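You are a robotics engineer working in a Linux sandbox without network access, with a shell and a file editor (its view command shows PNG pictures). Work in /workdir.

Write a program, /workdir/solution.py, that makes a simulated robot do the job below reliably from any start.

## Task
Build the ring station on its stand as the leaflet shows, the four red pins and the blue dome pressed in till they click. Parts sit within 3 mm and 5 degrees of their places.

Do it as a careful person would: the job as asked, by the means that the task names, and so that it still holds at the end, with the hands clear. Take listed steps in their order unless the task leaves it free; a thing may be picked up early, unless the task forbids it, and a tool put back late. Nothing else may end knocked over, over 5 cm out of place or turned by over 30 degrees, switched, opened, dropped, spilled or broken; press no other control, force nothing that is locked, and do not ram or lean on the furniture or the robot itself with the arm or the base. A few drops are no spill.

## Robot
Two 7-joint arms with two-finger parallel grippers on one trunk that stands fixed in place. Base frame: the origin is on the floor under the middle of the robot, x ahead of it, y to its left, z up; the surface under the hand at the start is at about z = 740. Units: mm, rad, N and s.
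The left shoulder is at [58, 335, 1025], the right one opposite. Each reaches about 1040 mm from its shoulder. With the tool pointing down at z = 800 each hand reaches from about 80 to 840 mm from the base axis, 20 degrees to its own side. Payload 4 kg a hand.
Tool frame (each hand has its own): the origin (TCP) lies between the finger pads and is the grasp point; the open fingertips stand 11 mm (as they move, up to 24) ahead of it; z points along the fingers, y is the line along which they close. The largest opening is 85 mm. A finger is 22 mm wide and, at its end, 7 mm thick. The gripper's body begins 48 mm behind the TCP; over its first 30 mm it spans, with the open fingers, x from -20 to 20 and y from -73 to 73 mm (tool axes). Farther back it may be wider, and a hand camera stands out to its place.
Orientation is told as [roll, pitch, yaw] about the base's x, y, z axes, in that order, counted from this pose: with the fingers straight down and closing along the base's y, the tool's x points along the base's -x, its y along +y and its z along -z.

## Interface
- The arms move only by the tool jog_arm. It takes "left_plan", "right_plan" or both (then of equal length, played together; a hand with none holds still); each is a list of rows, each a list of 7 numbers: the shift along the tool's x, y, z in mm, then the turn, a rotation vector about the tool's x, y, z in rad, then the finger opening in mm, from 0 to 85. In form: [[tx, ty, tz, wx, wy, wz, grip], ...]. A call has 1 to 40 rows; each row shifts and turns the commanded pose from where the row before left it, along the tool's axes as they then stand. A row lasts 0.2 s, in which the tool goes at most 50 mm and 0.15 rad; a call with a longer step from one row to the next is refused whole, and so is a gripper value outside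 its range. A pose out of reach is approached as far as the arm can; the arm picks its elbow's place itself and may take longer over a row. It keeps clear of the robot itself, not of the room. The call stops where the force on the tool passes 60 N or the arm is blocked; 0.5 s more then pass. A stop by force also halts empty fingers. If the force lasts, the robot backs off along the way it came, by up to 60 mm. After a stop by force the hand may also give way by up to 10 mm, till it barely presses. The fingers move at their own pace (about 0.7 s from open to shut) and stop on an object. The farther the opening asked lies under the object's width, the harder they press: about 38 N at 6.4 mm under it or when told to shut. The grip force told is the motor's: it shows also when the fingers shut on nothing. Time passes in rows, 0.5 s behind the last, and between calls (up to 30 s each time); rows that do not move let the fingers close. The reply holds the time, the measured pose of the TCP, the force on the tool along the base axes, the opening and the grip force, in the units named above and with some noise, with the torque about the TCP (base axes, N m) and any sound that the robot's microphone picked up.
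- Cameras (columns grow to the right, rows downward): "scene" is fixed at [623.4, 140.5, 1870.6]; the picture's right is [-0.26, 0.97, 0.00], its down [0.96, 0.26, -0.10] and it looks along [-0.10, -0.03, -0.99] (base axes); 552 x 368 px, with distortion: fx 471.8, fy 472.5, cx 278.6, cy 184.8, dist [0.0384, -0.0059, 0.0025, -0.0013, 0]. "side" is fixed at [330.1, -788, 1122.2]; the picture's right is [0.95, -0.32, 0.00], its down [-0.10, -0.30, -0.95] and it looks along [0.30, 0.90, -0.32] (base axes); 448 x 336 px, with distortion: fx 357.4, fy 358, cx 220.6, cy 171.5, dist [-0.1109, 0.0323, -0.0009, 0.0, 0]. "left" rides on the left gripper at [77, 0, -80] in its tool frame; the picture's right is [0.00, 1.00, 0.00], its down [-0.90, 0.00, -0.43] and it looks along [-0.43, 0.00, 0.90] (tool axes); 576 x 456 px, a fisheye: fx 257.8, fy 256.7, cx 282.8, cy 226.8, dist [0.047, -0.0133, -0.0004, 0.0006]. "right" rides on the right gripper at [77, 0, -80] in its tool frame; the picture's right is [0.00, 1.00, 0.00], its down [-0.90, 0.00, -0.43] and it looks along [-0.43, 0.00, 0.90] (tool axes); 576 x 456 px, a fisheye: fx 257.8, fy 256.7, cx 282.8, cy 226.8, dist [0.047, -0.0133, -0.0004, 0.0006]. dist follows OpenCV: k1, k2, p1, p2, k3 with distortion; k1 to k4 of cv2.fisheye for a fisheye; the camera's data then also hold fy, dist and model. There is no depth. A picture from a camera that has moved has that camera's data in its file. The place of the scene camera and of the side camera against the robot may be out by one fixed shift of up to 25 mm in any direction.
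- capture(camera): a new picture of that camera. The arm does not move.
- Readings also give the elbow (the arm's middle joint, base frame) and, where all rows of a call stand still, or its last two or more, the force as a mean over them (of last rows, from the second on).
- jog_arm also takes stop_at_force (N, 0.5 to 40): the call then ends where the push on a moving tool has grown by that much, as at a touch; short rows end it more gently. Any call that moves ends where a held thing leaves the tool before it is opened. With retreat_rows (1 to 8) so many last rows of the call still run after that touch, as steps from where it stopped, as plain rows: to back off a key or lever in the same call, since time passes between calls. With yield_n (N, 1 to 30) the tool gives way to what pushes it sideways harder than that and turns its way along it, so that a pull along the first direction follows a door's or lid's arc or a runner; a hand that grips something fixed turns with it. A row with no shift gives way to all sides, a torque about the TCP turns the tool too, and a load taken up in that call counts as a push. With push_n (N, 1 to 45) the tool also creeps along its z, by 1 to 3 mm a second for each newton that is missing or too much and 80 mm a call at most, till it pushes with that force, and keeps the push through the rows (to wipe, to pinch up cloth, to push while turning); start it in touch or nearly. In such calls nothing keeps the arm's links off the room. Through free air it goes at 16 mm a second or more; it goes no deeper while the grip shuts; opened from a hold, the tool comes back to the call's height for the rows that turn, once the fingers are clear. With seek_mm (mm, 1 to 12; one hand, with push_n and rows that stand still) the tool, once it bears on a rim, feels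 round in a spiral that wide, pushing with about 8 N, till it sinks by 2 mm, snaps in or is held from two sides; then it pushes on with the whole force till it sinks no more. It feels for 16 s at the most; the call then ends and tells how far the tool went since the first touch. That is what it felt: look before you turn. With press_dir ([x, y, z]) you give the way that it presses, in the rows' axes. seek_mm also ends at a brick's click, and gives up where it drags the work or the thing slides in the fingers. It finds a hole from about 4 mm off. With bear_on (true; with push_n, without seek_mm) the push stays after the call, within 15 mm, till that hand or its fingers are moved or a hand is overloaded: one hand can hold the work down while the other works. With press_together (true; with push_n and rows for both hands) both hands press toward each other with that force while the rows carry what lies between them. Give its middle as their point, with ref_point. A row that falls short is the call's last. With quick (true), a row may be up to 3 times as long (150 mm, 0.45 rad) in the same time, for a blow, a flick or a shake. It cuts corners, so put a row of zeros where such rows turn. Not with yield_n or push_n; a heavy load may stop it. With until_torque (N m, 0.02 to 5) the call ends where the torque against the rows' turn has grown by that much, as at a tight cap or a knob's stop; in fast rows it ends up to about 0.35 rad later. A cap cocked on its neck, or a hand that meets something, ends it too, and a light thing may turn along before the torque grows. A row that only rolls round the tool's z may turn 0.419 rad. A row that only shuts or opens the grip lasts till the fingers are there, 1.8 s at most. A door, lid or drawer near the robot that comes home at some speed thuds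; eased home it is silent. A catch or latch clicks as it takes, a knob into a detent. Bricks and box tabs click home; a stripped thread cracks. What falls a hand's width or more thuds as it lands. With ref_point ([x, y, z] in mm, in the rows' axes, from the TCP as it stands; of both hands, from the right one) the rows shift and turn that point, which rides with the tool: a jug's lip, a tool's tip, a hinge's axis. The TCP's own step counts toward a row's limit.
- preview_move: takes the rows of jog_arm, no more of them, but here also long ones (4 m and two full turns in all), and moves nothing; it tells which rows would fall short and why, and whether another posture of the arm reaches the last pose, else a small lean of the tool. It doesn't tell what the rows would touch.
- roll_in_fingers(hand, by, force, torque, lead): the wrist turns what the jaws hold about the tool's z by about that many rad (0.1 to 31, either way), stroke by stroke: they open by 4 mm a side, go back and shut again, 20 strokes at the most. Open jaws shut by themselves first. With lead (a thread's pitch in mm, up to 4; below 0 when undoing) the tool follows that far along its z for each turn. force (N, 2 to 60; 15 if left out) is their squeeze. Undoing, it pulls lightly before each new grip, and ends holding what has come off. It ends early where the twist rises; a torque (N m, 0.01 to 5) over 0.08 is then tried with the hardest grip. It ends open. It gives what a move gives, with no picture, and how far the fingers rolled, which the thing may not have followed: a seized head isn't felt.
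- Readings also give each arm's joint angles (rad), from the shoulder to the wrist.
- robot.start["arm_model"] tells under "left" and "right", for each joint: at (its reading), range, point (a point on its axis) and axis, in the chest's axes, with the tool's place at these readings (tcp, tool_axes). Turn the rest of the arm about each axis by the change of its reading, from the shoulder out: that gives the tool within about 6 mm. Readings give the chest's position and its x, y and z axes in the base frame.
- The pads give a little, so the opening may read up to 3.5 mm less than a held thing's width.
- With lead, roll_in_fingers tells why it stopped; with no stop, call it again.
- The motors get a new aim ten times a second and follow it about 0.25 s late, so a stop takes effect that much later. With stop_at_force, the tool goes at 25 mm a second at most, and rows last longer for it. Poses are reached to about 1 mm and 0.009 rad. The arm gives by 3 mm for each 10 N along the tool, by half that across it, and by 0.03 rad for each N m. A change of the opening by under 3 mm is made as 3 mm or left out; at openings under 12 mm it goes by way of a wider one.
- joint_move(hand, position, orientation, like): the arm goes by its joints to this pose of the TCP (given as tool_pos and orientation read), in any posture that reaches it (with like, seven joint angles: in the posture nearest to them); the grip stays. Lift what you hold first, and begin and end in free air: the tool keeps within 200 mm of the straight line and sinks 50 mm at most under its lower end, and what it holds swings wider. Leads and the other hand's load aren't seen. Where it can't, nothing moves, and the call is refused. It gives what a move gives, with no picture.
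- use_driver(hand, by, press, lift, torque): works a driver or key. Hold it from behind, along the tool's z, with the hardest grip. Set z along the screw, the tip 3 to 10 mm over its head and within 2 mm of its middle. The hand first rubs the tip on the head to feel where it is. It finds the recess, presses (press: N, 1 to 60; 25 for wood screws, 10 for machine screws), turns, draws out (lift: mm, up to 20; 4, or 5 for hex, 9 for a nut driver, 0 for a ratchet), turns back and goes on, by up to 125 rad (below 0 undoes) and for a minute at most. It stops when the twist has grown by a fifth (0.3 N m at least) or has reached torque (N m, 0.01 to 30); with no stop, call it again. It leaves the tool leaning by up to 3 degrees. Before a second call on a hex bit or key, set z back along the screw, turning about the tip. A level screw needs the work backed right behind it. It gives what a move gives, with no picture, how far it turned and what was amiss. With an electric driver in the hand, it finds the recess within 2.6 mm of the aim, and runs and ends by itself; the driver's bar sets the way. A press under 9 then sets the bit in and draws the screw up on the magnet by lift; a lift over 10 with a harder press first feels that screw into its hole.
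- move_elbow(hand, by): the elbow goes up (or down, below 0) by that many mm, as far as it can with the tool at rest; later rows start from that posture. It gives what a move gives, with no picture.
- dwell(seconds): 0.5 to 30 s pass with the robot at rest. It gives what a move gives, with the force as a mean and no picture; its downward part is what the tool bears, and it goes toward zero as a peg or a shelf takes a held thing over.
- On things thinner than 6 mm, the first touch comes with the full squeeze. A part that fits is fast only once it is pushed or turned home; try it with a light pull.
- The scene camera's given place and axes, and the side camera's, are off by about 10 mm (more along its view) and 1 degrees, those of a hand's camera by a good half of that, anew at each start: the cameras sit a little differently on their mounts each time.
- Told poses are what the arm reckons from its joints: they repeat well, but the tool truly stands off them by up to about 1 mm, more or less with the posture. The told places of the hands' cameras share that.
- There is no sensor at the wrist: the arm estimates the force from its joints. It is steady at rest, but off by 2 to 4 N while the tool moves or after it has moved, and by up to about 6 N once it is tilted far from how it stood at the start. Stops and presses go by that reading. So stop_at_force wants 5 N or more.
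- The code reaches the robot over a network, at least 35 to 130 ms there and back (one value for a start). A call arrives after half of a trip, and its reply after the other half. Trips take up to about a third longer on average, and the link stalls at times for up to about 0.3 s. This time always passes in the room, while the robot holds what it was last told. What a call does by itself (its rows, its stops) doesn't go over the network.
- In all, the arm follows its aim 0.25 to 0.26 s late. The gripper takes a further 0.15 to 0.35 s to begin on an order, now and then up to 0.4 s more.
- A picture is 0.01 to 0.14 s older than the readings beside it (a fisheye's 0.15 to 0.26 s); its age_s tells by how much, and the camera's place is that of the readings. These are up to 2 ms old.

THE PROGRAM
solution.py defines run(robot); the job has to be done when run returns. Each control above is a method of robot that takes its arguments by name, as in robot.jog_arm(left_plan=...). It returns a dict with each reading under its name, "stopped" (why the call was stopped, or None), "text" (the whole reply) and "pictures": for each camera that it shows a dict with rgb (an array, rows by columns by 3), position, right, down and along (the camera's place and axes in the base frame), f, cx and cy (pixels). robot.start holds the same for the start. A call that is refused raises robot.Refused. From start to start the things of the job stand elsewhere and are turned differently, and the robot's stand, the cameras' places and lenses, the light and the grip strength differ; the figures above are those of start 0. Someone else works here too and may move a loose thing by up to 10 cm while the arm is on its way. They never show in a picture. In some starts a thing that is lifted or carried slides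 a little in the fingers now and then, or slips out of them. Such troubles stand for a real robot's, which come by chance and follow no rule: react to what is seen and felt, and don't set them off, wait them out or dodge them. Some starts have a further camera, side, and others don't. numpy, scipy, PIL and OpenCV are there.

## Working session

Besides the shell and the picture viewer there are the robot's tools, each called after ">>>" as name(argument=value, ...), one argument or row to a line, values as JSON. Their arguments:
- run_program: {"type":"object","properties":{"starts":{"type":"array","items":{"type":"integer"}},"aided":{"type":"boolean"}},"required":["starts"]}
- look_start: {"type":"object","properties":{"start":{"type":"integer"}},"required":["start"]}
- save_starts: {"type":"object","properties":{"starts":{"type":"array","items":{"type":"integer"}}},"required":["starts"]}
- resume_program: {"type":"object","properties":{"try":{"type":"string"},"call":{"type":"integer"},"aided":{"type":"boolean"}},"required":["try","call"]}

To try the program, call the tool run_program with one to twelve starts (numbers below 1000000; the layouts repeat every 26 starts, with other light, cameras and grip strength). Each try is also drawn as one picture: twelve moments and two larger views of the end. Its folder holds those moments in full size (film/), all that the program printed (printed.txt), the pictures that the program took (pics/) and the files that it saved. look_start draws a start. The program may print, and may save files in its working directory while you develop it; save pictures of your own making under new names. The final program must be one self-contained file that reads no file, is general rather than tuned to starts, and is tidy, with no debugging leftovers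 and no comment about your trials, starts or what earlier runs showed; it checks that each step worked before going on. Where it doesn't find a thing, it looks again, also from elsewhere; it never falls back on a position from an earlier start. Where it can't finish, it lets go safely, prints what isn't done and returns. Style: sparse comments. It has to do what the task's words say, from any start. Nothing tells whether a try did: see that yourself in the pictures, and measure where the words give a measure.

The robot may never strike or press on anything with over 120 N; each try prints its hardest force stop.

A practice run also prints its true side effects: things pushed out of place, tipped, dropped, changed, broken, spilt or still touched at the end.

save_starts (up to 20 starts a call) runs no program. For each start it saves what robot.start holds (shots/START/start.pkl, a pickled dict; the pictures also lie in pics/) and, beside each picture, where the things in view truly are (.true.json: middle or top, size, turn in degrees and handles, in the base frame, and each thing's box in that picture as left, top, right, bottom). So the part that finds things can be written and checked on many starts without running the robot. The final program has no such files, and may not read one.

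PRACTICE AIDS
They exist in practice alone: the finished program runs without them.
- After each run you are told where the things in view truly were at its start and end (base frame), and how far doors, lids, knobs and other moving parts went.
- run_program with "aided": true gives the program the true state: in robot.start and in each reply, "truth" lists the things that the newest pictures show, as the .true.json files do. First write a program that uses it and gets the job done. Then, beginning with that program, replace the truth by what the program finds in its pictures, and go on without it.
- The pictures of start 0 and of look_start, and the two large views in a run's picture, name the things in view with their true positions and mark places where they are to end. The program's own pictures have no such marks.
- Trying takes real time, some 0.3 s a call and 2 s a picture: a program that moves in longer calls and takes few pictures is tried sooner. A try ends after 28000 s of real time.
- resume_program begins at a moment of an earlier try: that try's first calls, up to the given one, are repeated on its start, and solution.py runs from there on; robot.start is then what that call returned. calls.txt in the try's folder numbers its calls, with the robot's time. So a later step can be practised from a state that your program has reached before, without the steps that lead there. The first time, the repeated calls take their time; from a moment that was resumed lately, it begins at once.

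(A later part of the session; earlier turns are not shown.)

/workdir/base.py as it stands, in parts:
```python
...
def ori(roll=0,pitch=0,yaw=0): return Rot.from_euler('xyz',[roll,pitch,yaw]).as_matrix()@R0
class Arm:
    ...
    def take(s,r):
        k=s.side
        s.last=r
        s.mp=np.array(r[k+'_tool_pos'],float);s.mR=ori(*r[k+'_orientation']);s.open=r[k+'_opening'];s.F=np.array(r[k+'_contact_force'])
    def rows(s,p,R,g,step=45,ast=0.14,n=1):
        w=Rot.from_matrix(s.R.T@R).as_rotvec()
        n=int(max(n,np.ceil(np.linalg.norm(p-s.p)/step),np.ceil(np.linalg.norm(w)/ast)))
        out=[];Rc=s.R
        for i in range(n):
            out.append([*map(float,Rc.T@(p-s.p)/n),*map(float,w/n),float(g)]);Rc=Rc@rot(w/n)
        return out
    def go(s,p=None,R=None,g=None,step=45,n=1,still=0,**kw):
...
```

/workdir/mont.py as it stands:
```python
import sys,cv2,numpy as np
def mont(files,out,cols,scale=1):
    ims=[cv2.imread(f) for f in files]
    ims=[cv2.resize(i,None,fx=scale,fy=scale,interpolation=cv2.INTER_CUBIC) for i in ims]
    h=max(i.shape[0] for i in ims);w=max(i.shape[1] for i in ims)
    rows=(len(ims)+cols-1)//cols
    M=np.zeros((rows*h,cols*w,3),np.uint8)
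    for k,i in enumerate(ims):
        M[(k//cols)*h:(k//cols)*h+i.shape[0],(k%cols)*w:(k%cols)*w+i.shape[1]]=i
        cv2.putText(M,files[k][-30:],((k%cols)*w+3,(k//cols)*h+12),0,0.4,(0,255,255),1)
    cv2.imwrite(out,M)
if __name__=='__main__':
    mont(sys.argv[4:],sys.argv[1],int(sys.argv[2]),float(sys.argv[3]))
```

View /workdir/v/a.png

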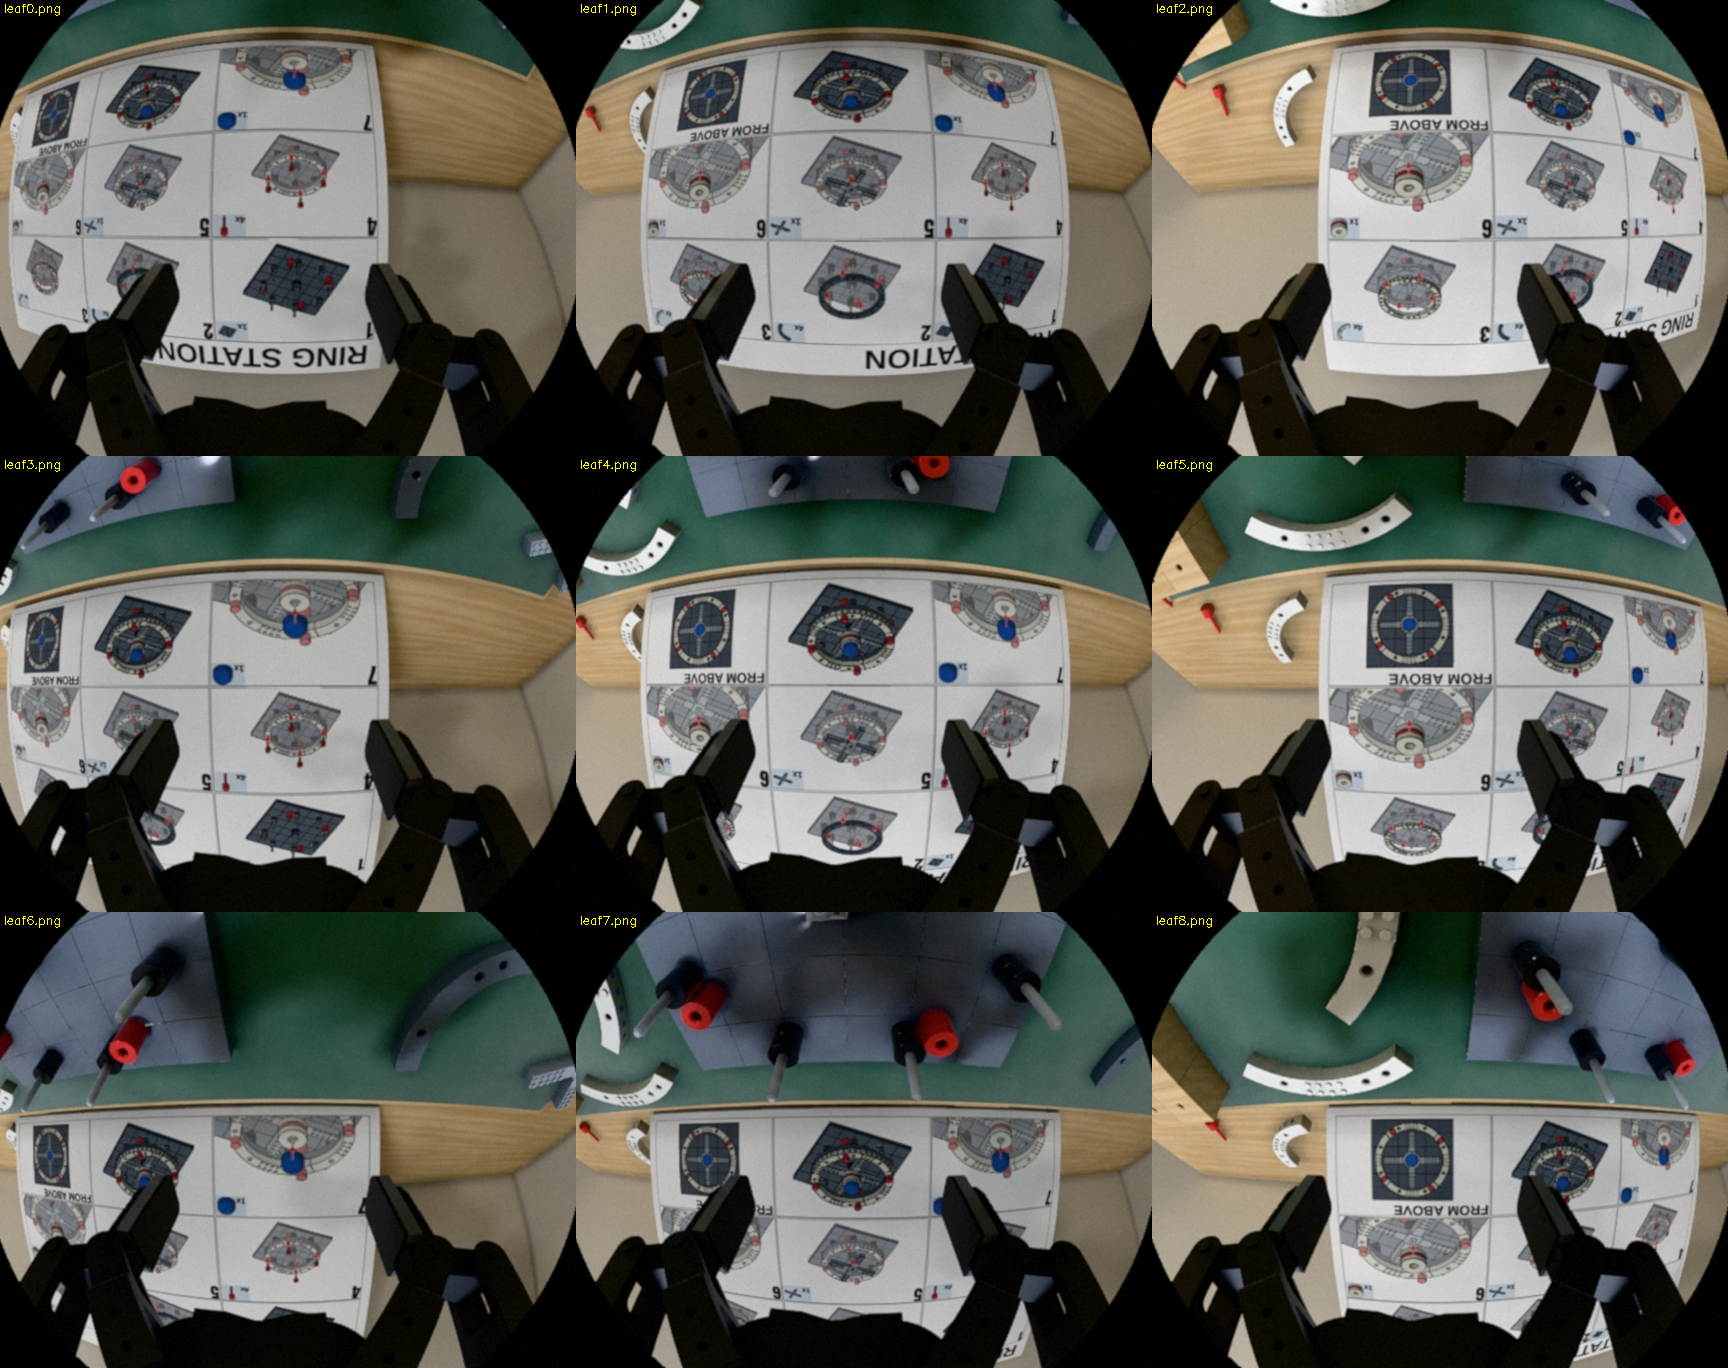

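View /workdir/runs/003_start0/film.png

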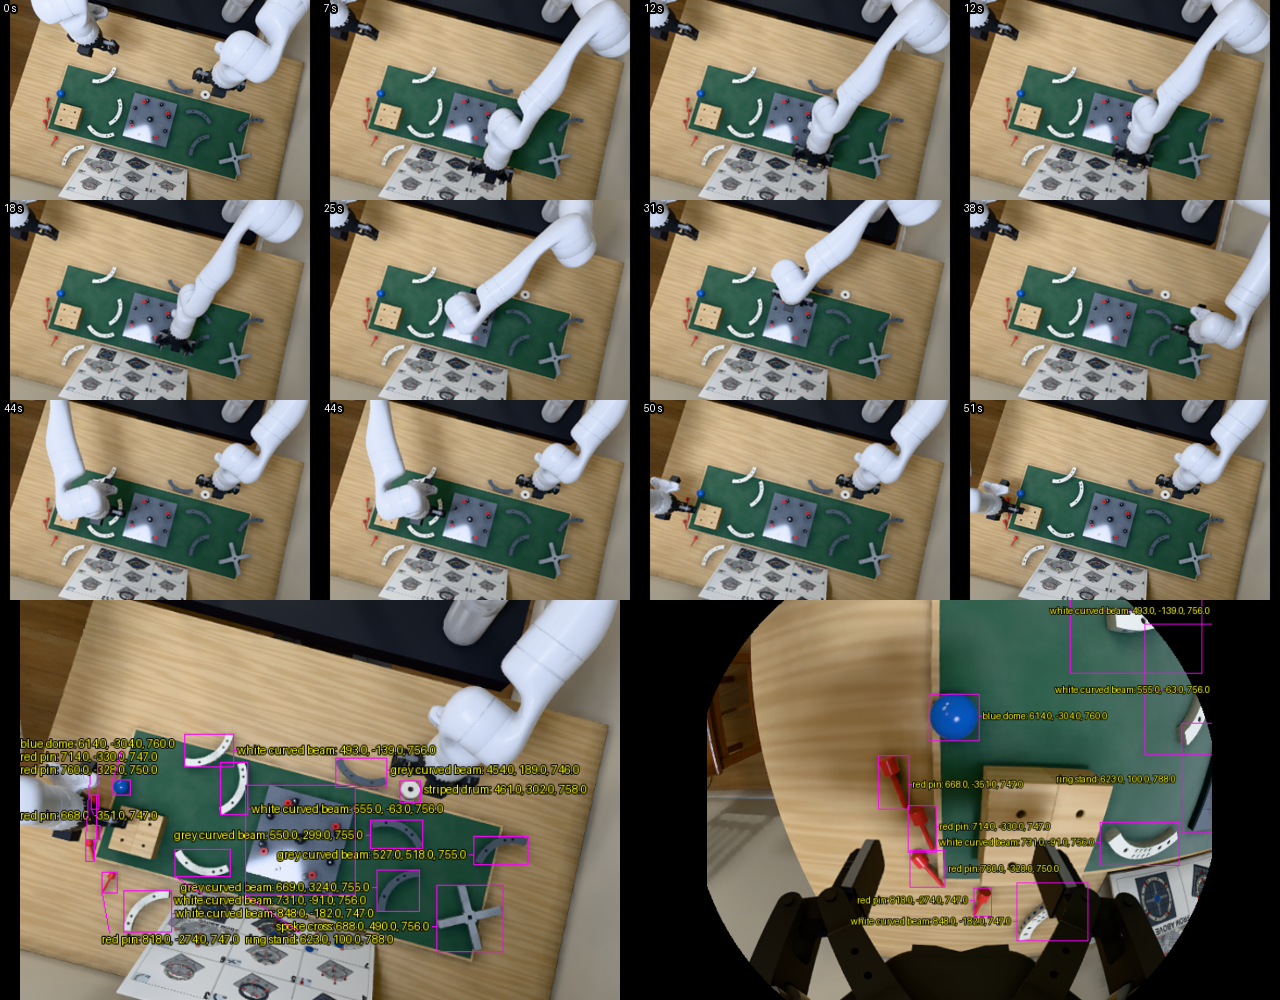

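```bash
cd /workdir/runs/003_start0; python3 - <<'E'
import cv2,numpy as np
def cr(f,x0,y0,x1,y1,s=4):
    i=cv2.imread(f)[y0:y1,x0:x1][::-1,::-1]
    return cv2.resize(i,None,fx=s,fy=s,interpolation=cv2.INTER_LANCZOS4)
a=[cr('leaf0.png',200,40,390,350),cr('leaf2.png',170,40,360,350)]
cv2.imwrite('../../v/a.png',np.hstack(a))
E
python3 ../../mont.py ../../v/b.png 3 1 stand[012].png grey.png cross.png drum.png white.png pins.png
```

```text
(no output)
```

View /workdir/v/a.png

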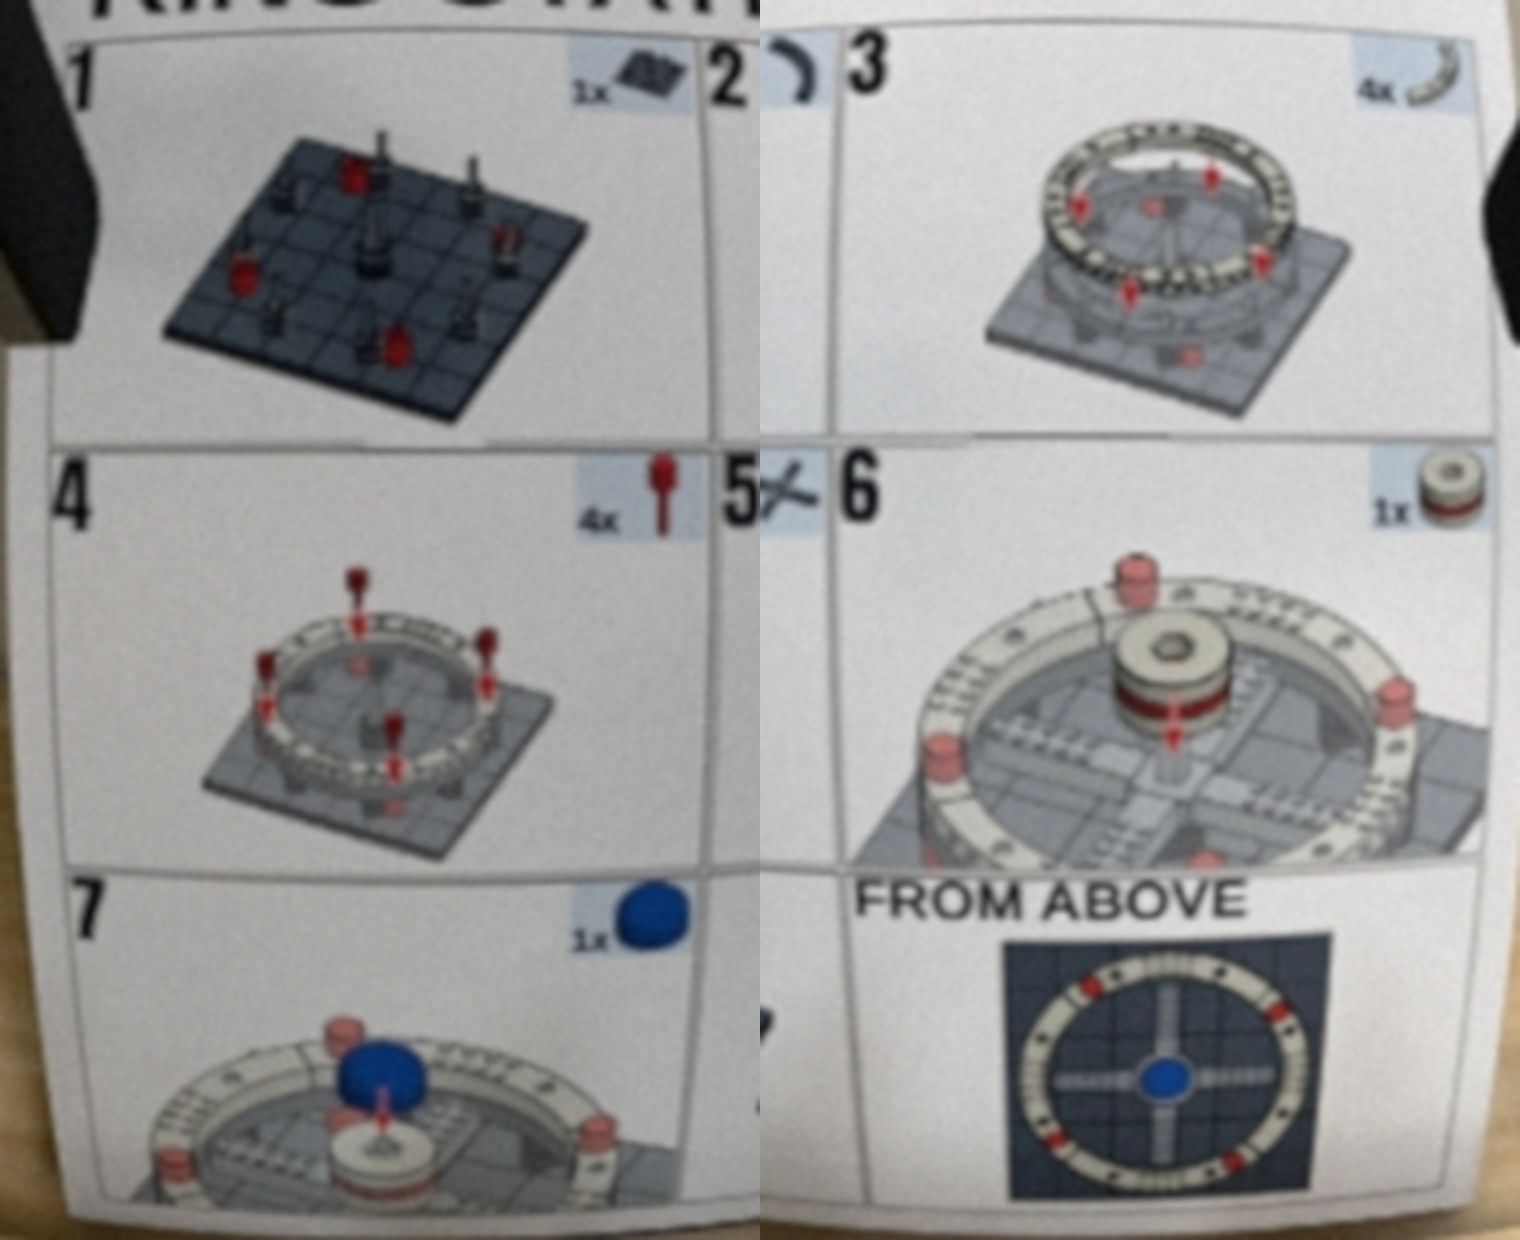

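View /workdir/v/b.png

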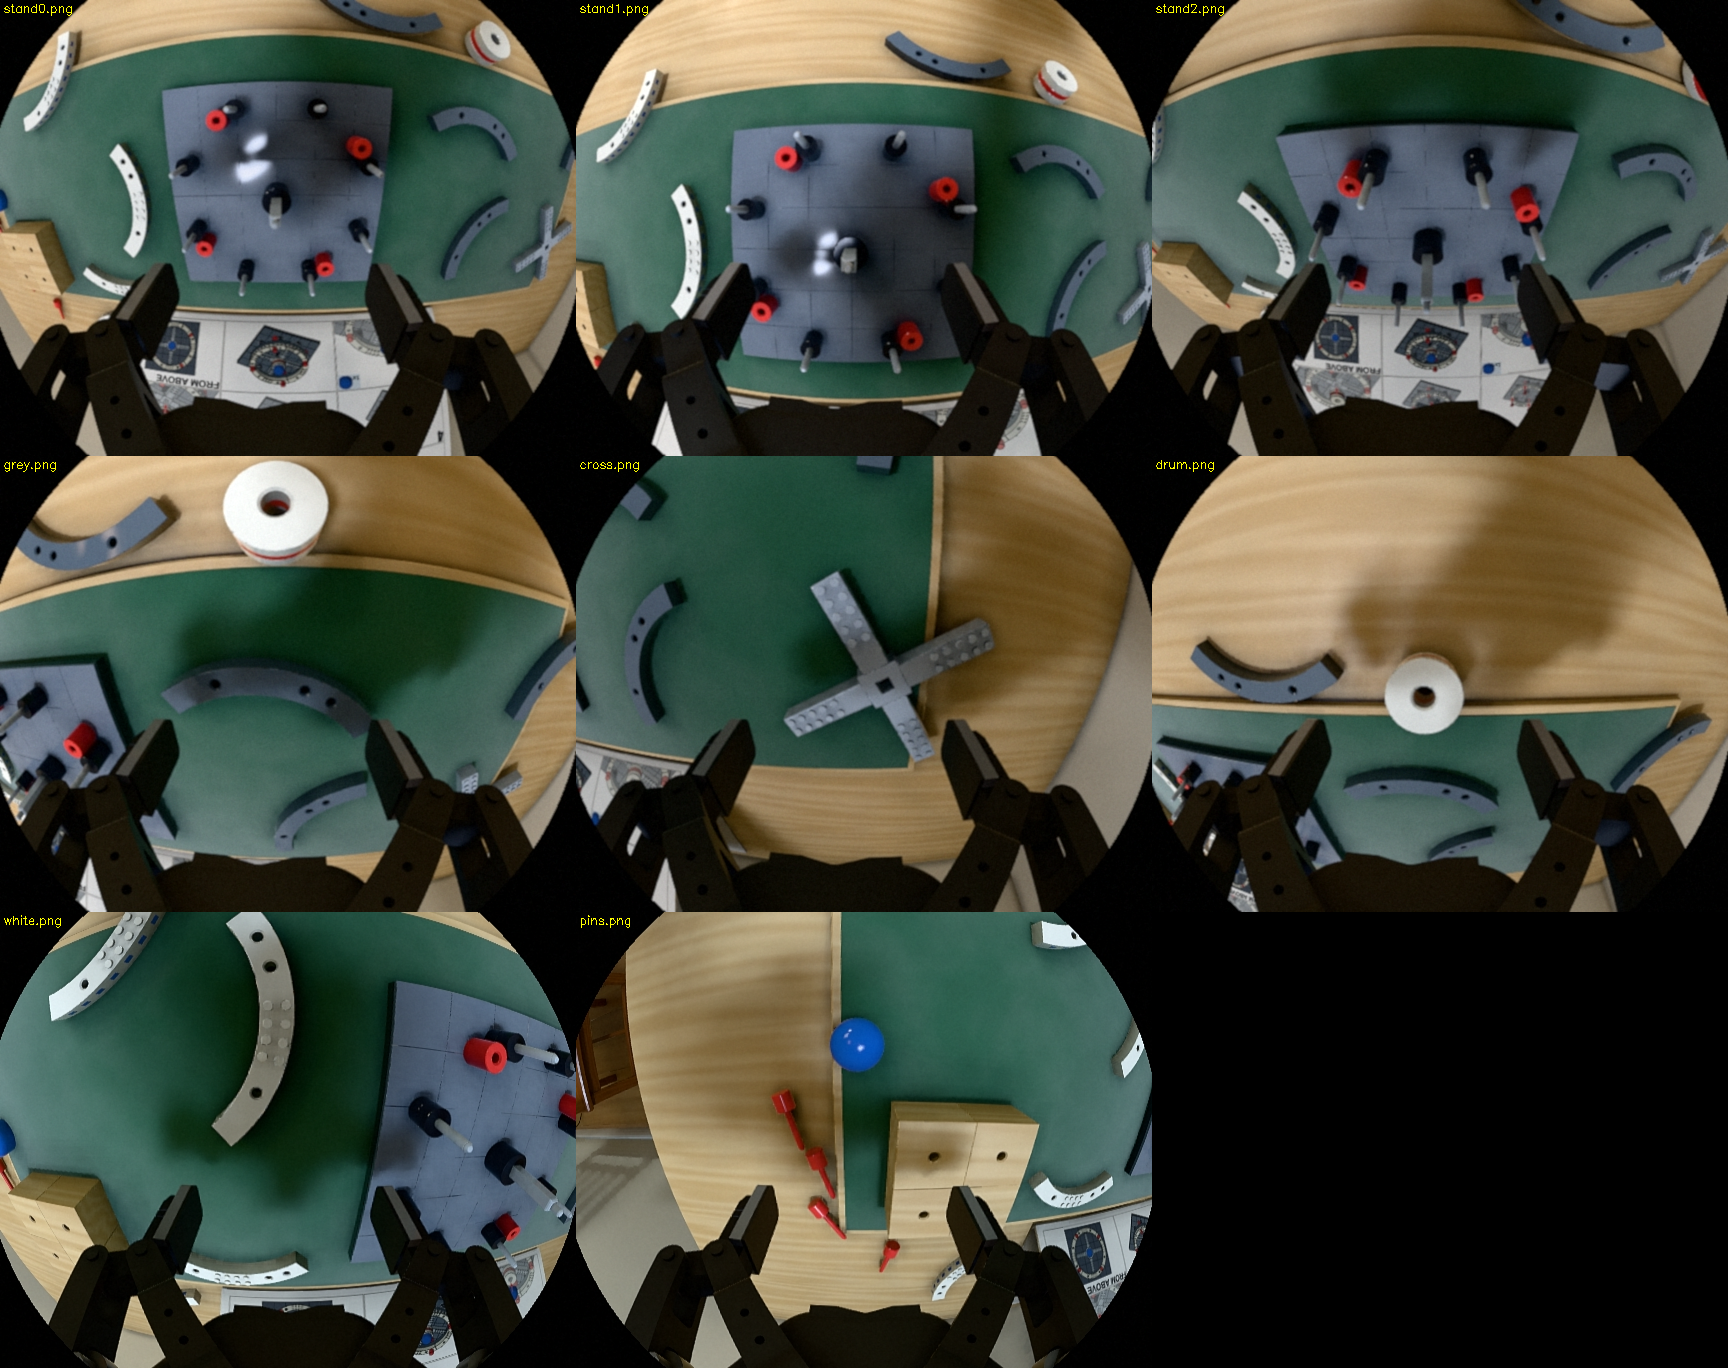

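```bash
cd /workdir; cat base.py > solution.py; cat >> solution.py <<'E'
def run(robot):
    L=Arm(robot,'left');A=Arm(robot,'right')
    shots={}
    def snap(a,name):
        r=robot.capture(camera=a.side); a.take(r); shots[name]=(r['pictures'][a.side],a.mp,a.mR)
        cv2.imwrite(name+'.png',r['pictures'][a.side]['rgb'][...,::-1])
        print(name,a.mp,a.p,np.round(Rot.from_matrix(a.mR@a.R.T).as_rotvec(),4),r.get('right_joint angles'))
    L.go([400,400,1060])
    A.go([560,50,950])
    k=0
    for p,o in [([620,100,880],(0,0,0)),([600,100,860],(0,0.3,0)),([560,100,860],(0,-0.3,0)),([600,80,870],(0.3,0,0)),([600,100,870],(0.2,0,0.8)),([600,100,870],(0.2,0,1.57)),([600,100,870],(0,0,0.8)),([580,60,870],(0,0,-0.8)),([580,60,870],(0,0,-1.5)),([580,60,870],(0,0,0)),([560,70,850],(0,0,0)),([620,40,850],(0,0,0))]:
        A.go(p,ori(*o),still=3);snap(A,'s%02d'%k);k+=1
    A.go([600,100,900],ori(0,-0.75,0))
    A.go([600,70,845],still=3);snap(A,'low0')
    A.go([600,100,850],still=3);snap(A,'low1')
    A.go([640,100,850],still=3);snap(A,'low2')
    A.go([600,100,900]);A.go([560,-100,900],ori())
    A.go([731,-91,850],ori(0,0.3,0),still=3);snap(A,'w0')
    A.go([731,-91,790],ori(0,0.0,0),still=3);snap(A,'w1')
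    A.go([731,-91,800],ori(0,0.0,1.5),still=3);snap(A,'w2')
    A.go([731,-91,850],ori(0,0.0,0),still=3);snap(A,'w3')
    A.go([715,-240,830],still=3);snap(A,'b0')
    A.go([715,-240,830],ori(0,0.4,0),still=3);snap(A,'b1')
    A.go([690,-351,830],ori(0,0.,0),still=3);snap(A,'p0')
    A.go([690,-351,785],ori(0,0.,0),still=3);snap(A,'p1')
    A.go([690,-351,795],ori(0,0.,1.5),still=3);snap(A,'p2')
    A.go([690,-351,850],ori(0,0.,0))
    A.go([690,-330,830],ori(0,-0.75,0))
    A.go([670,-310,800],still=3);snap(A,'d0')
    A.go([690,-330,900],ori(0,0,0))
    A.go([400,-200,850]);
    for g in [85,40,16,0]:
        A.go(g=g,still=5);snap(A,'g%d'%g);print(A.open)
    for g in [0,16,30,50,85]:
        A.go([400,-200,775],g=g,still=5)
        r=A.go([400,-200,735],step=4,stop_at_force=6);print(g,r['text'])
        r=robot.dwell(seconds=1);A.take(r);print(A.mp,A.F)
        A.go([400,-200,775])
    pickle.dump(shots,open('shots.pkl','wb'))
E
```

```text
(no output)
```

>>> run_program(
  starts=[0],
)

```text
start 0: the program crashed; ended at 5 s after 4 calls; force stops 0; side effects: none; picture: runs/004_start0/film.png
truly, at the start (base frame, mm): grey curved beam middle [550.0, 299.0, 755.0], turned 80.0 degrees; white curved beam middle [848.0, -182.0, 747.0], turned 146.0 degrees; grey curved beam middle [454.0, 189.0, 746.0], turned -99.0 degrees; white curved beam middle [631.0, -47.0, 756.0], turned -6.0 degrees; grey curved beam middle [527.0, 518.0, 755.0], turned 128.0 degrees; white curved beam middle [493.0, -139.0, 756.0], turned -43.0 degrees; grey curved beam middle [669.0, 324.0, 755.0], turned 149.0 degrees; white curved beam middle [731.0, -91.0, 756.0], turned -93.0 degrees; spoke cross middle [688.0, 490.0, 756.0], turned 118.0 degrees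; striped drum middle [461.0, 302.0, 758.0], turned 73.0 degrees; red pin middle [668.0, -351.0, 747.0], turned -74.0 degrees; red pin middle [760.0, -328.0, 750.0], turned -59.0 degrees; red pin middle [714.0, -330.0, 747.0], turned -73.0 degrees; red pin middle [818.0, -274.0, 747.0], turned -102.0 degrees; blue dome middle [614.0, -304.0, 760.0], turned 47.0 degrees; project board middle [628.0, 100.0, 762.0], turned -90.0 degrees
truly, at the end (base frame, mm): grey curved beam middle [550.0, 299.0, 755.0], turned 80.0 degrees; white curved beam middle [848.0, -182.0, 747.0], turned 146.0 degrees; grey curved beam middle [454.0, 189.0, 746.0], turned -99.0 degrees; white curved beam middle [631.0, -47.0, 756.0], turned -6.0 degrees; grey curved beam middle [527.0, 518.0, 755.0], turned 128.0 degrees; white curved beam middle [493.0, -139.0, 756.0], turned -43.0 degrees; grey curved beam middle [669.0, 324.0, 755.0], turned 149.0 degrees; white curved beam middle [731.0, -91.0, 756.0], turned -93.0 degrees; spoke cross middle [688.0, 490.0, 756.0], turned 118.0 degrees; striped drum middle [461.0, 302.0, 758.0], turned 73.0 degrees; red pin middle [668.0, -351.0, 747.0], turned -74.0 degrees; red pin middle [760.0, -328.0, 750.0], turned -59.0 degrees; red pin middle [714.0, -330.0, 747.0], turned -73.0 degrees; red pin middle [818.0, -274.0, 747.0], turned -102.0 degrees; blue dome middle [614.0, -304.0, 760.0], turned 47.0 degrees; ring stand middle [623.0, 100.0, 788.0], turned -90.0 degrees
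Traceback (most recent call last):
  File "solution.py", line 39, in run
    A.go(p,ori(*o),still=3);snap(A,'s%02d'%k);k+=1
                            ~~~~^^^^^^^^^^^^^
  File "solution.py", line 32, in snap
    r=robot.capture(camera=a.side); a.take(r); shots[name]=(r['pictures'][a.side],a.mp,a.mR)
                                    ~~~~~~^^^
  File "solution.py", line 12, in take
    s.mp=np.array(r[k+'_tool_pos'],float);s.mR=ori(*r[k+'_orientation']);s.open=r[k+'_opening'];s.F=np.array(r[k+'_contact_force'])
                  ~^^^^^^^^^^^^^^^
KeyError: 'right_tool_pos'
```

```bash
cd /workdir; sed -i 's/r=robot.capture(camera=a.side); a.take(r);/r=robot.capture(camera=a.side);/' solution.py
```

```text
(no output)
```

>>> run_program(
  starts=[0],
)

```text
start 0: the program ran to its end; ended at 121 s after 87 calls; force stops 0; side effects: none; picture: runs/005_start0/film.png
truly, at the start (base frame, mm): grey curved beam middle [550.0, 299.0, 755.0], turned 80.0 degrees; white curved beam middle [848.0, -182.0, 747.0], turned 146.0 degrees; grey curved beam middle [454.0, 189.0, 746.0], turned -99.0 degrees; white curved beam middle [631.0, -47.0, 756.0], turned -6.0 degrees; grey curved beam middle [527.0, 518.0, 755.0], turned 128.0 degrees; white curved beam middle [493.0, -139.0, 756.0], turned -43.0 degrees; grey curved beam middle [669.0, 324.0, 755.0], turned 149.0 degrees; white curved beam middle [731.0, -91.0, 756.0], turned -93.0 degrees; spoke cross middle [688.0, 490.0, 756.0], turned 118.0 degrees; striped drum middle [461.0, 302.0, 758.0], turned 73.0 degrees; red pin middle [668.0, -351.0, 747.0], turned -74.0 degrees; red pin middle [760.0, -328.0, 750.0], turned -59.0 degrees; red pin middle [714.0, -330.0, 747.0], turned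 -73.0 degrees; red pin middle [818.0, -274.0, 747.0], turned -102.0 degrees; blue dome middle [614.0, -304.0, 760.0], turned 47.0 degrees; project board middle [628.0, 100.0, 762.0], turned -90.0 degrees
truly, at the end (base frame, mm): grey curved beam middle [550.0, 299.0, 755.0], turned 80.0 degrees; white curved beam middle [848.0, -182.0, 747.0], turned 146.0 degrees; grey curved beam middle [454.0, 189.0, 746.0], turned -99.0 degrees; white curved beam middle [631.0, -47.0, 756.0], turned -6.0 degrees; grey curved beam middle [527.0, 518.0, 755.0], turned 128.0 degrees; white curved beam middle [493.0, -139.0, 756.0], turned -43.0 degrees; grey curved beam middle [669.0, 324.0, 755.0], turned 149.0 degrees; white curved beam middle [731.0, -91.0, 756.0], turned -93.0 degrees; spoke cross middle [688.0, 490.0, 756.0], turned 118.0 degrees; striped drum middle [461.0, 302.0, 758.0], turned 73.0 degrees; red pin middle [668.0, -351.0, 747.0], turned -74.0 degrees; red pin middle [760.0, -328.0, 750.0], turned -59.0 degrees; red pin middle [714.0, -330.0, 747.0], turned -73.0 degrees; red pin middle [818.0, -274.0, 747.0], turned -102.0 degrees; blue dome middle [614.0, -304.0, 760.0], turned 47.0 degrees; project board middle [628.0, 100.0, 762.0], turned -90.0 degrees
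: [-0.1, 0.04, 0.09]
right_opening: 29.9
right_gripper_force: 0.1
right_joint angles: [-0.497, 1.204, -1.367, 2.197, 1.456, 1.101, 0.918]
right_elbow: [398.1, -524.9, 1182.1]
right joints allow a turn about the tool's z of: [6.283, -2.094]
chest position: [-0.1, 0.1, 1024.7]
chest axes: [[1.0, 0.0, 0.0], [0.0, 1.0, 0.0], [0.0, 0.0, 1.0]]
stopped in row 4 (right hand): the force on the tool changed by as much as was asked; the commanded pose now lies on the row's line, as far along as the tool got
[ 400.  -199.8  765.9] [0.  0.2 0.6]
50 t: 111.4
left_tool_pos: [399.8, 400.4, 1059.8]
left_orientation: [0.0, 0.0, 0.0]
left_contact_force: [-0.9, -0.8, -1.4]
left_ft_torque: [0.07, -0.21, -0.07]
left_opening: 85.3
left_gripper_force: 0.1
left_joint angles: [-1.166, 0.272, -1.208, 1.684, 0.258, 1.367, 3.06]
left_elbow: [93.2, 432.1, 1432.0]
right_tool_pos: [399.7, -199.8, 764.3]
right_orientation: [0.117, 0.0, -0.566]
right_contact_force: [-1.1, 0.3, 1.5]
right_ft_torque: [0.04, 0.0, 0.04]
right_opening: 50.0
right_gripper_force: 0.1
right_joint angles: [-0.494, 1.199, -1.356, 2.199, 1.456, 1.093, 0.916]
right_elbow: [398.2, -524.0, 1183.2]
right joints allow a turn about the tool's z of: [6.283, -2.094]
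chest position: [-0.1, 0.1, 1024.7]
chest axes: [[1.0, 0.0, 0.0], [0.0, 1.0, 0.0], [0.0, 0.0, 1.0]]
stopped in row 5 (right hand): the force on the tool changed by as much as was asked; the commanded pose now lies on the row's line, as far along as the tool got
[ 399.7 -199.9  764.4] [-0.9  0.6  1.1]
85 t: 118.4
left_tool_pos: [399.8, 400.4, 1059.8]
left_orientation: [0.0, 0.0, 0.0]
left_contact_force: [-1.8, -1.1, -1.4]
left_ft_torque: [0.18, -0.27, -0.12]
left_opening: 85.3
left_gripper_force: 0.1
left_joint angles: [-1.166, 0.272, -1.208, 1.684, 0.258, 1.367, 3.06]
left_elbow: [93.2, 432.1, 1432.0]
right_tool_pos: [399.7, -200.4, 756.2]
right_orientation: [0.117, 0.0, -0.567]
right_contact_force: [-0.6, 0.8, 1.3]
right_ft_torque: [0.02, 0.14, -0.08]
right_opening: 85.3
right_gripper_force: 0.3
right_joint angles: [-0.487, 1.206, -1.33, 2.203, 1.478, 1.077, 0.906]
right_elbow: [400.9, -522.0, 1181.0]
right joints allow a turn about the tool's z of: [6.283, -2.094]
chest position: [-0.1, 0.1, 1024.7]
chest axes: [[1.0, 0.0, 0.0], [0.0, 1.0, 0.0], [0.0, 0.0, 1.0]]
stopped in row 7 (right hand): the force on the tool changed by as much as was asked; the commanded pose now lies on the row's line, as far along as the tool got
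[ 399.7 -200.5  756.3] [-0.5  1.   1.3]
```

```bash
cd /workdir/runs/005_start0; cat printed.txt | cut -c1-200 | grep -v -E "^left|chest|elbow"
```

```text
s00 [620.4  99.6 880.6] [620. 100. 880.] [0. 0. 0.] None
s01 [612.9  98.4 874.1] [600. 100. 860.] [ 0.0047 -0.221  -0.0029] None
s02 [573.5  98.9 865.1] [560. 100. 860.] [ 0.0031 -0.219  -0.0034] None
s03 [610.   78.4 883.6] [600.  80. 870.] [ 0.006  -0.221   0.0007] None
s04 [609.7  98.4 883.4] [600. 100. 870.] [ 0.0074 -0.2215 -0.0004] None
s05 [609.7  98.2 883.1] [600. 100. 870.] [ 0.0735 -0.212  -0.5703] None
s06 [610.   98.1 883.6] [600. 100. 870.] [ 0.0706 -0.214  -0.5684] None
s07 [572.2  75.5 875.2] [580.  60. 870.] [ 0.0712 -0.2122 -0.5708] None
s08 [572.6  75.5 875.4] [580.  60. 870.] [ 0.073  -0.2144 -0.5717] None
s09 [572.7  74.9 874.5] [580.  60. 870.] [ 0.0692 -0.213  -0.5681] None
s10 [565.7  94.8 853.3] [560.  70. 850.] [ 0.0692 -0.213  -0.5681] None
s11 [598.9  37.  859.8] [620.  40. 850.] [ 0.0692 -0.213  -0.5681] None
low0 [599.8  72.7 855.6] [600.  70. 845.] [ 0.0697 -0.2111 -0.5701] None
low1 [613.8  97.6 864.4] [600. 100. 850.] [ 0.0691 -0.2121 -0.572 ] None
low2 [647.3  76.1 871.5] [640. 100. 850.] [ 0.0703 -0.2125 -0.5705] None
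w0 [ 620.7 -133.5  863.9] [731. -91. 850.] [ 0.0705 -0.2163 -0.5698] None
w1 [ 633.8 -132.9  805.3] [731. -91. 790.] [ 0.07   -0.2149 -0.5758] None
w2 [ 632.  -132.8  815.3] [731. -91. 800.] [ 0.0712 -0.2107 -0.5735] None
w3 [ 621.6 -133.4  863. ] [731. -91. 850.] [ 0.0699 -0.2126 -0.5731] None
b0 [ 533.5 -248.5  821.9] [ 715. -240.  830.] [ 0.0705 -0.2106 -0.5733] None
b1 [ 533.2 -249.4  822.8] [ 715. -240.  830.] [ 0.0717 -0.2181 -0.5731] None
p0 [ 454.3 -328.5  804.9] [ 690. -351.  830.] [ 0.0744 -0.2126 -0.5698] None
p1 [ 464.3 -328.6  760.4] [ 690. -351.  785.] [ 0.0744 -0.2126 -0.5698] None
p2 [ 461.8 -328.2  769.5] [ 690. -351.  795.] [ 0.0669 -0.2166 -0.5727] None
d0 [ 458.3 -284.5  783.5] [ 670. -310.  800.] [ 0.12   -0.0372 -0.5652] None
g85 [286.3 -53.5 846.7] [ 400. -200.  850.] [ 0.1158 -0.0337 -0.5653] None
85.3
g40 [286.3 -53.5 846.7] [ 400. -200.  850.] [ 0.1158 -0.0337 -0.5653] None
39.6
g16 [286.3 -53.5 846.7] [ 400. -200.  850.] [ 0.1158 -0.0337 -0.5653] None
15.5
g0 [286.3 -53.5 846.7] [ 400. -200.  850.] [ 0.1158 -0.0337 -0.5653] None
0.0
0 t: 91.5
right_tool_pos: [291.5, -44.2, 764.3]
right_orientation: [0.119, 0.0, -0.566]
right_contact_force: [0.5, 0.0, 2.0]
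right_ft_torque: [0.05, 0.1, -0.04]
right_opening: 0.0
right_gripper_force: 30.7
right_joint angles: [0.084, 1.187, -1.346, 2.211, 1.501, 1.131, 0.316]
right joints allow a turn about the tool's z of: [5.934, -2.618]
stopped in row 4 (right hand): the force on the tool changed by as much as was asked; the commanded pose now lies on the row's line, as far along as the tool got
[291.5 -44.4 764.3] [ 0.2 -0.1  1.7]
16 t: 98.8
right_tool_pos: [400.6, -200.4, 765.3]
right_orientation: [0.119, 0.0, -0.565]
right_contact_force: [-0.3, 1.3, 0.3]
right_ft_torque: [-0.32, 0.02, 0.03]
right_opening: 15.8
right_gripper_force: 0.2
right_joint angles: [-0.501, 1.21, -1.372, 2.197, 1.457, 1.11, 0.92]
right joints allow a turn about the tool's z of: [6.283, -2.094]
stopped in row 4 (right hand): the force on the tool changed by as much as was asked; the commanded pose now lies on the row's line, as far along as the tool got
[ 400.5 -200.4  765.3] [-0.4  1.4  0.2]
30 t: 105.0
right_tool_pos: [400.1, -199.7, 765.9]
right_orientation: [0.119, 0.0, -0.566]
right_contact_force: [0.1, 0.2, 0.9]
right_ft_torque: [-0.1, 0.04, 0.09]
right_opening: 29.9
right_gripper_force: 0.1
right_joint angles: [-0.497, 1.204, -1.367, 2.197, 1.456, 1.101, 0.918]
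right joints allow a turn about the tool's z of: [6.283, -2.094]
stopped in row 4 (right hand): the force on the tool changed by as much as was asked; the commanded pose now lies on the row's line, as far along as the tool got
[ 400.  -199.8  765.9] [0.  0.2 0.6]
50 t: 111.4
right_tool_pos: [399.7, -199.8, 764.3]
right_orientation: [0.117, 0.0, -0.566]
right_contact_force: [-1.1, 0.3, 1.5]
right_ft_torque: [0.04, 0.0, 0.04]
right_opening: 50.0
right_gripper_force: 0.1
right_joint angles: [-0.494, 1.199, -1.356, 2.199, 1.456, 1.093, 0.916]
right joints allow a turn about the tool's z of: [6.283, -2.094]
stopped in row 5 (right hand): the force on the tool changed by as much as was asked; the commanded pose now lies on the row's line, as far along as the tool got
[ 399.7 -199.9  764.4] [-0.9  0.6  1.1]
85 t: 118.4
right_tool_pos: [399.7, -200.4, 756.2]
right_orientation: [0.117, 0.0, -0.567]
right_contact_force: [-0.6, 0.8, 1.3]
right_ft_torque: [0.02, 0.14, -0.08]
right_opening: 85.3
right_gripper_force: 0.3
right_joint angles: [-0.487, 1.206, -1.33, 2.203, 1.478, 1.077, 0.906]
right joints allow a turn about the tool's z of: [6.283, -2.094]
stopped in row 7 (right hand): the force on the tool changed by as much as was asked; the commanded pose now lies on the row's line, as far along as the tool got
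[ 399.7 -200.5  756.3] [-0.5  1.   1.3]
```

```bash
cd /workdir; cat base.py > solution.py; cat >> solution.py <<'E'
def run(robot):
    L=Arm(robot,'left');A=Arm(robot,'right')
    def show(r,k='right'):
        print('\n'.join(l for l in r['text'].split('\n') if not l.startswith(('left' if k=='right' else 'right','chest'))));print('stopped=',r['stopped'],[x for x in r if not x.startswith(('left_','right_'))]);print()
    L.go([400,400,1060])
    r=robot.preview_move(right_plan=A.rows(np.array([900,-100,900.]),ori(),85));print(r)
    r=robot.preview_move(right_plan=A.rows(np.array([500,-100,900.]),ori(),85));print(r)
    r=robot.preview_move(right_plan=A.rows(np.array([500,-100,900.]),ori(0,0,-2),85));print(r)
    show(A.go([900,-100,900]))
    A.p=A.mp.copy();A.R=A.mR.copy()
    show(A.go([500,-100,900],ori(),still=2))
    for yaw in [1,2,3,4,5]:
        show(A.go([500,-100,900],ori(0,0,yaw)))
    show(robot.joint_move(hand='right',position=[600,-200,900],orientation=[0,0,0.3]))
    r=robot.joint_move(hand='right',position=[600,-200,900],orientation=[0,0,3.0],like=[0,0.6,0,1.2,0,1.3,0]);show(r)
    show(robot.dwell(seconds=0.5))
    A.take(r);A.p=np.array([600,-200,900.]);A.R=ori(0,0,3)
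    show(A.go([600,0,850]))
    show(A.go([400,-400,850]))
    show(A.go([300,-100,850]))
    show(A.go([600,-200,900]))
    show(robot.move_elbow(hand='right',by=100))
    show(robot.move_elbow(hand='right',by=-100))
    show(A.go([600,-300,900]))
    show(A.go([600,-200,900]))
E
python3 mont.py v/b.png 4 0.8 $(for i in 1 2 3 9 16 19 21 24; do echo shots/$i/pics/000_left.png shots/$i/pics/000_right.png; done)
```

```text
(no output)
```

>>> run_program(
  starts=[3],
)

```text
start 3: the program ran to its end; ended at 44 s after 22 calls; force stops 0; side effects: none; picture: runs/006_start3/film.png
truly, at the start (base frame, mm): grey curved beam middle [631.0, 358.0, 755.0], turned -49.0 degrees; white curved beam middle [479.0, -429.0, 756.0], turned -53.0 degrees; grey curved beam middle [488.0, -23.0, 755.0], turned 82.0 degrees; white curved beam middle [603.0, -240.0, 756.0], turned -92.0 degrees; grey curved beam middle [702.0, 109.0, 755.0], turned 30.0 degrees; white curved beam middle [397.0, -278.0, 747.0], turned -112.0 degrees; grey curved beam middle [461.0, 178.0, 752.0], turned 69.0 degrees; white curved beam middle [652.0, -489.0, 752.0], turned 161.0 degrees; spoke cross middle [798.0, 285.0, 754.0], turned 35.0 degrees; striped drum middle [470.0, 308.0, 759.0], turned 162.0 degrees; red pin middle [744.0, -201.0, 756.0], turned -171.0 degrees; red pin middle [702.0, -320.0, 756.0], turned 78.0 degrees; red pin middle [764.0, -423.0, 756.0], turned 140.0 degrees; red pin middle [562.0, -219.0, 756.0], turned -169.0 degrees; blue dome middle [678.0, -199.0, 760.0], turned -137.0 degrees; project board middle [628.0, -50.0, 762.0], turned -90.0 degrees
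truly, at the end (base frame, mm): grey curved beam middle [631.0, 358.0, 755.0], turned -49.0 degrees; white curved beam middle [479.0, -429.0, 756.0], turned -53.0 degrees; grey curved beam middle [488.0, -23.0, 755.0], turned 82.0 degrees; white curved beam middle [603.0, -240.0, 756.0], turned -92.0 degrees; grey curved beam middle [702.0, 109.0, 755.0], turned 30.0 degrees; white curved beam middle [397.0, -278.0, 747.0], turned -112.0 degrees; grey curved beam middle [461.0, 178.0, 752.0], turned 69.0 degrees; white curved beam middle [652.0, -489.0, 752.0], turned 161.0 degrees; spoke cross middle [798.0, 285.0, 754.0], turned 35.0 degrees; striped drum middle [470.0, 308.0, 759.0], turned 162.0 degrees; red pin middle [744.0, -201.0, 756.0], turned -171.0 degrees; red pin middle [702.0, -320.0, 756.0], turned 78.0 degrees; red pin middle [764.0, -423.0, 756.0], turned 140.0 degrees; red pin middle [562.0, -219.0, 756.0], turned -169.0 degrees; blue dome middle [678.0, -199.0, 760.0], turned -137.0 degrees; project board middle [628.0, -50.0, 762.0], turned -90.0 degrees
osition', 'chest axes', 'pictures']

t: 37.3
right_tool_pos: [600.3, -199.2, 899.4]
right_orientation: [0.002, -0.002, 3.0]
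right_contact_force: [0.4, 0.6, -1.4]
right_ft_torque: [-0.1, 0.11, 0.02]
right_opening: 85.1
right_gripper_force: 0.0
right_joint angles: [0.29, 0.705, 0.099, 1.314, -0.072, 1.127, -0.325]
right_elbow: [323.0, -257.0, 1345.1]
right joints allow a turn about the tool's z of: [3.316, -4.014]
stopped= None ['stopped', 'text', 't', "right joints allow a turn about the tool's z of", 'chest position', 'chest axes', 'pictures']

t: 38.2
right_tool_pos: [600.1, -199.4, 899.6]
right_orientation: [0.002, 0.002, 3.0]
right_contact_force: [0.9, 0.6, -1.4]
right_ft_torque: [-0.13, 0.26, 0.05]
right_opening: 85.1
right_gripper_force: 0.1
right_joint angles: [0.291, 0.702, 0.101, 1.319, -0.07, 1.122, -0.326]
right_elbow: [322.0, -257.0, 1346.1]
right hand out of reach, approached as far as the arm can: row 1
stopped= None ['stopped', 'text', 't', 'right hand out of reach, approached as far as the arm can', 'chest position', 'chest axes', 'pictures']

t: 41.3
right_tool_pos: [600.0, -199.3, 899.3]
right_orientation: [0.002, 0.0, 3.0]
right_contact_force: [0.1, 0.2, -0.2]
right_ft_torque: [-0.04, 0.19, 0.04]
right_opening: 85.1
right_gripper_force: 0.1
right_joint angles: [0.819, 1.009, 1.309, 1.346, -0.962, 1.475, 0.279]
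right_elbow: [313.0, -74.0, 1243.9]
stopped= None ['stopped', 'text', 't', 'chest position', 'chest axes', 'pictures']

t: 42.6
right_tool_pos: [599.1, -299.7, 899.8]
right_orientation: [0.0, 0.002, 2.998]
right_contact_force: [1.8, -0.1, -1.0]
right_ft_torque: [-0.03, 0.46, 0.13]
right_opening: 85.1
right_gripper_force: 0.0
right_joint angles: [0.665, 0.984, 1.312, 1.412, -0.948, 1.447, 0.487]
right_elbow: [344.9, -120.0, 1253.2]
right joints allow a turn about the tool's z of: [3.665, -4.014]
stopped= None ['stopped', 'text', 't', "right joints allow a turn about the tool's z of", 'chest position', 'chest axes', 'pictures']

t: 43.9
right_tool_pos: [600.0, -199.0, 899.7]
right_orientation: [0.005, 0.002, 2.998]
right_contact_force: [0.6, -0.3, 0.7]
right_ft_torque: [-0.01, 0.11, 0.07]
right_opening: 85.1
right_gripper_force: 0.1
right_joint angles: [0.822, 1.014, 1.319, 1.344, -0.967, 1.482, 0.279]
right_elbow: [312.9, -72.9, 1241.9]
right joints allow a turn about the tool's z of: [3.491, -4.014]
stopped= None ['stopped', 'text', 't', "right joints allow a turn about the tool's z of", 'chest position', 'chest axes', 'pictures']
```

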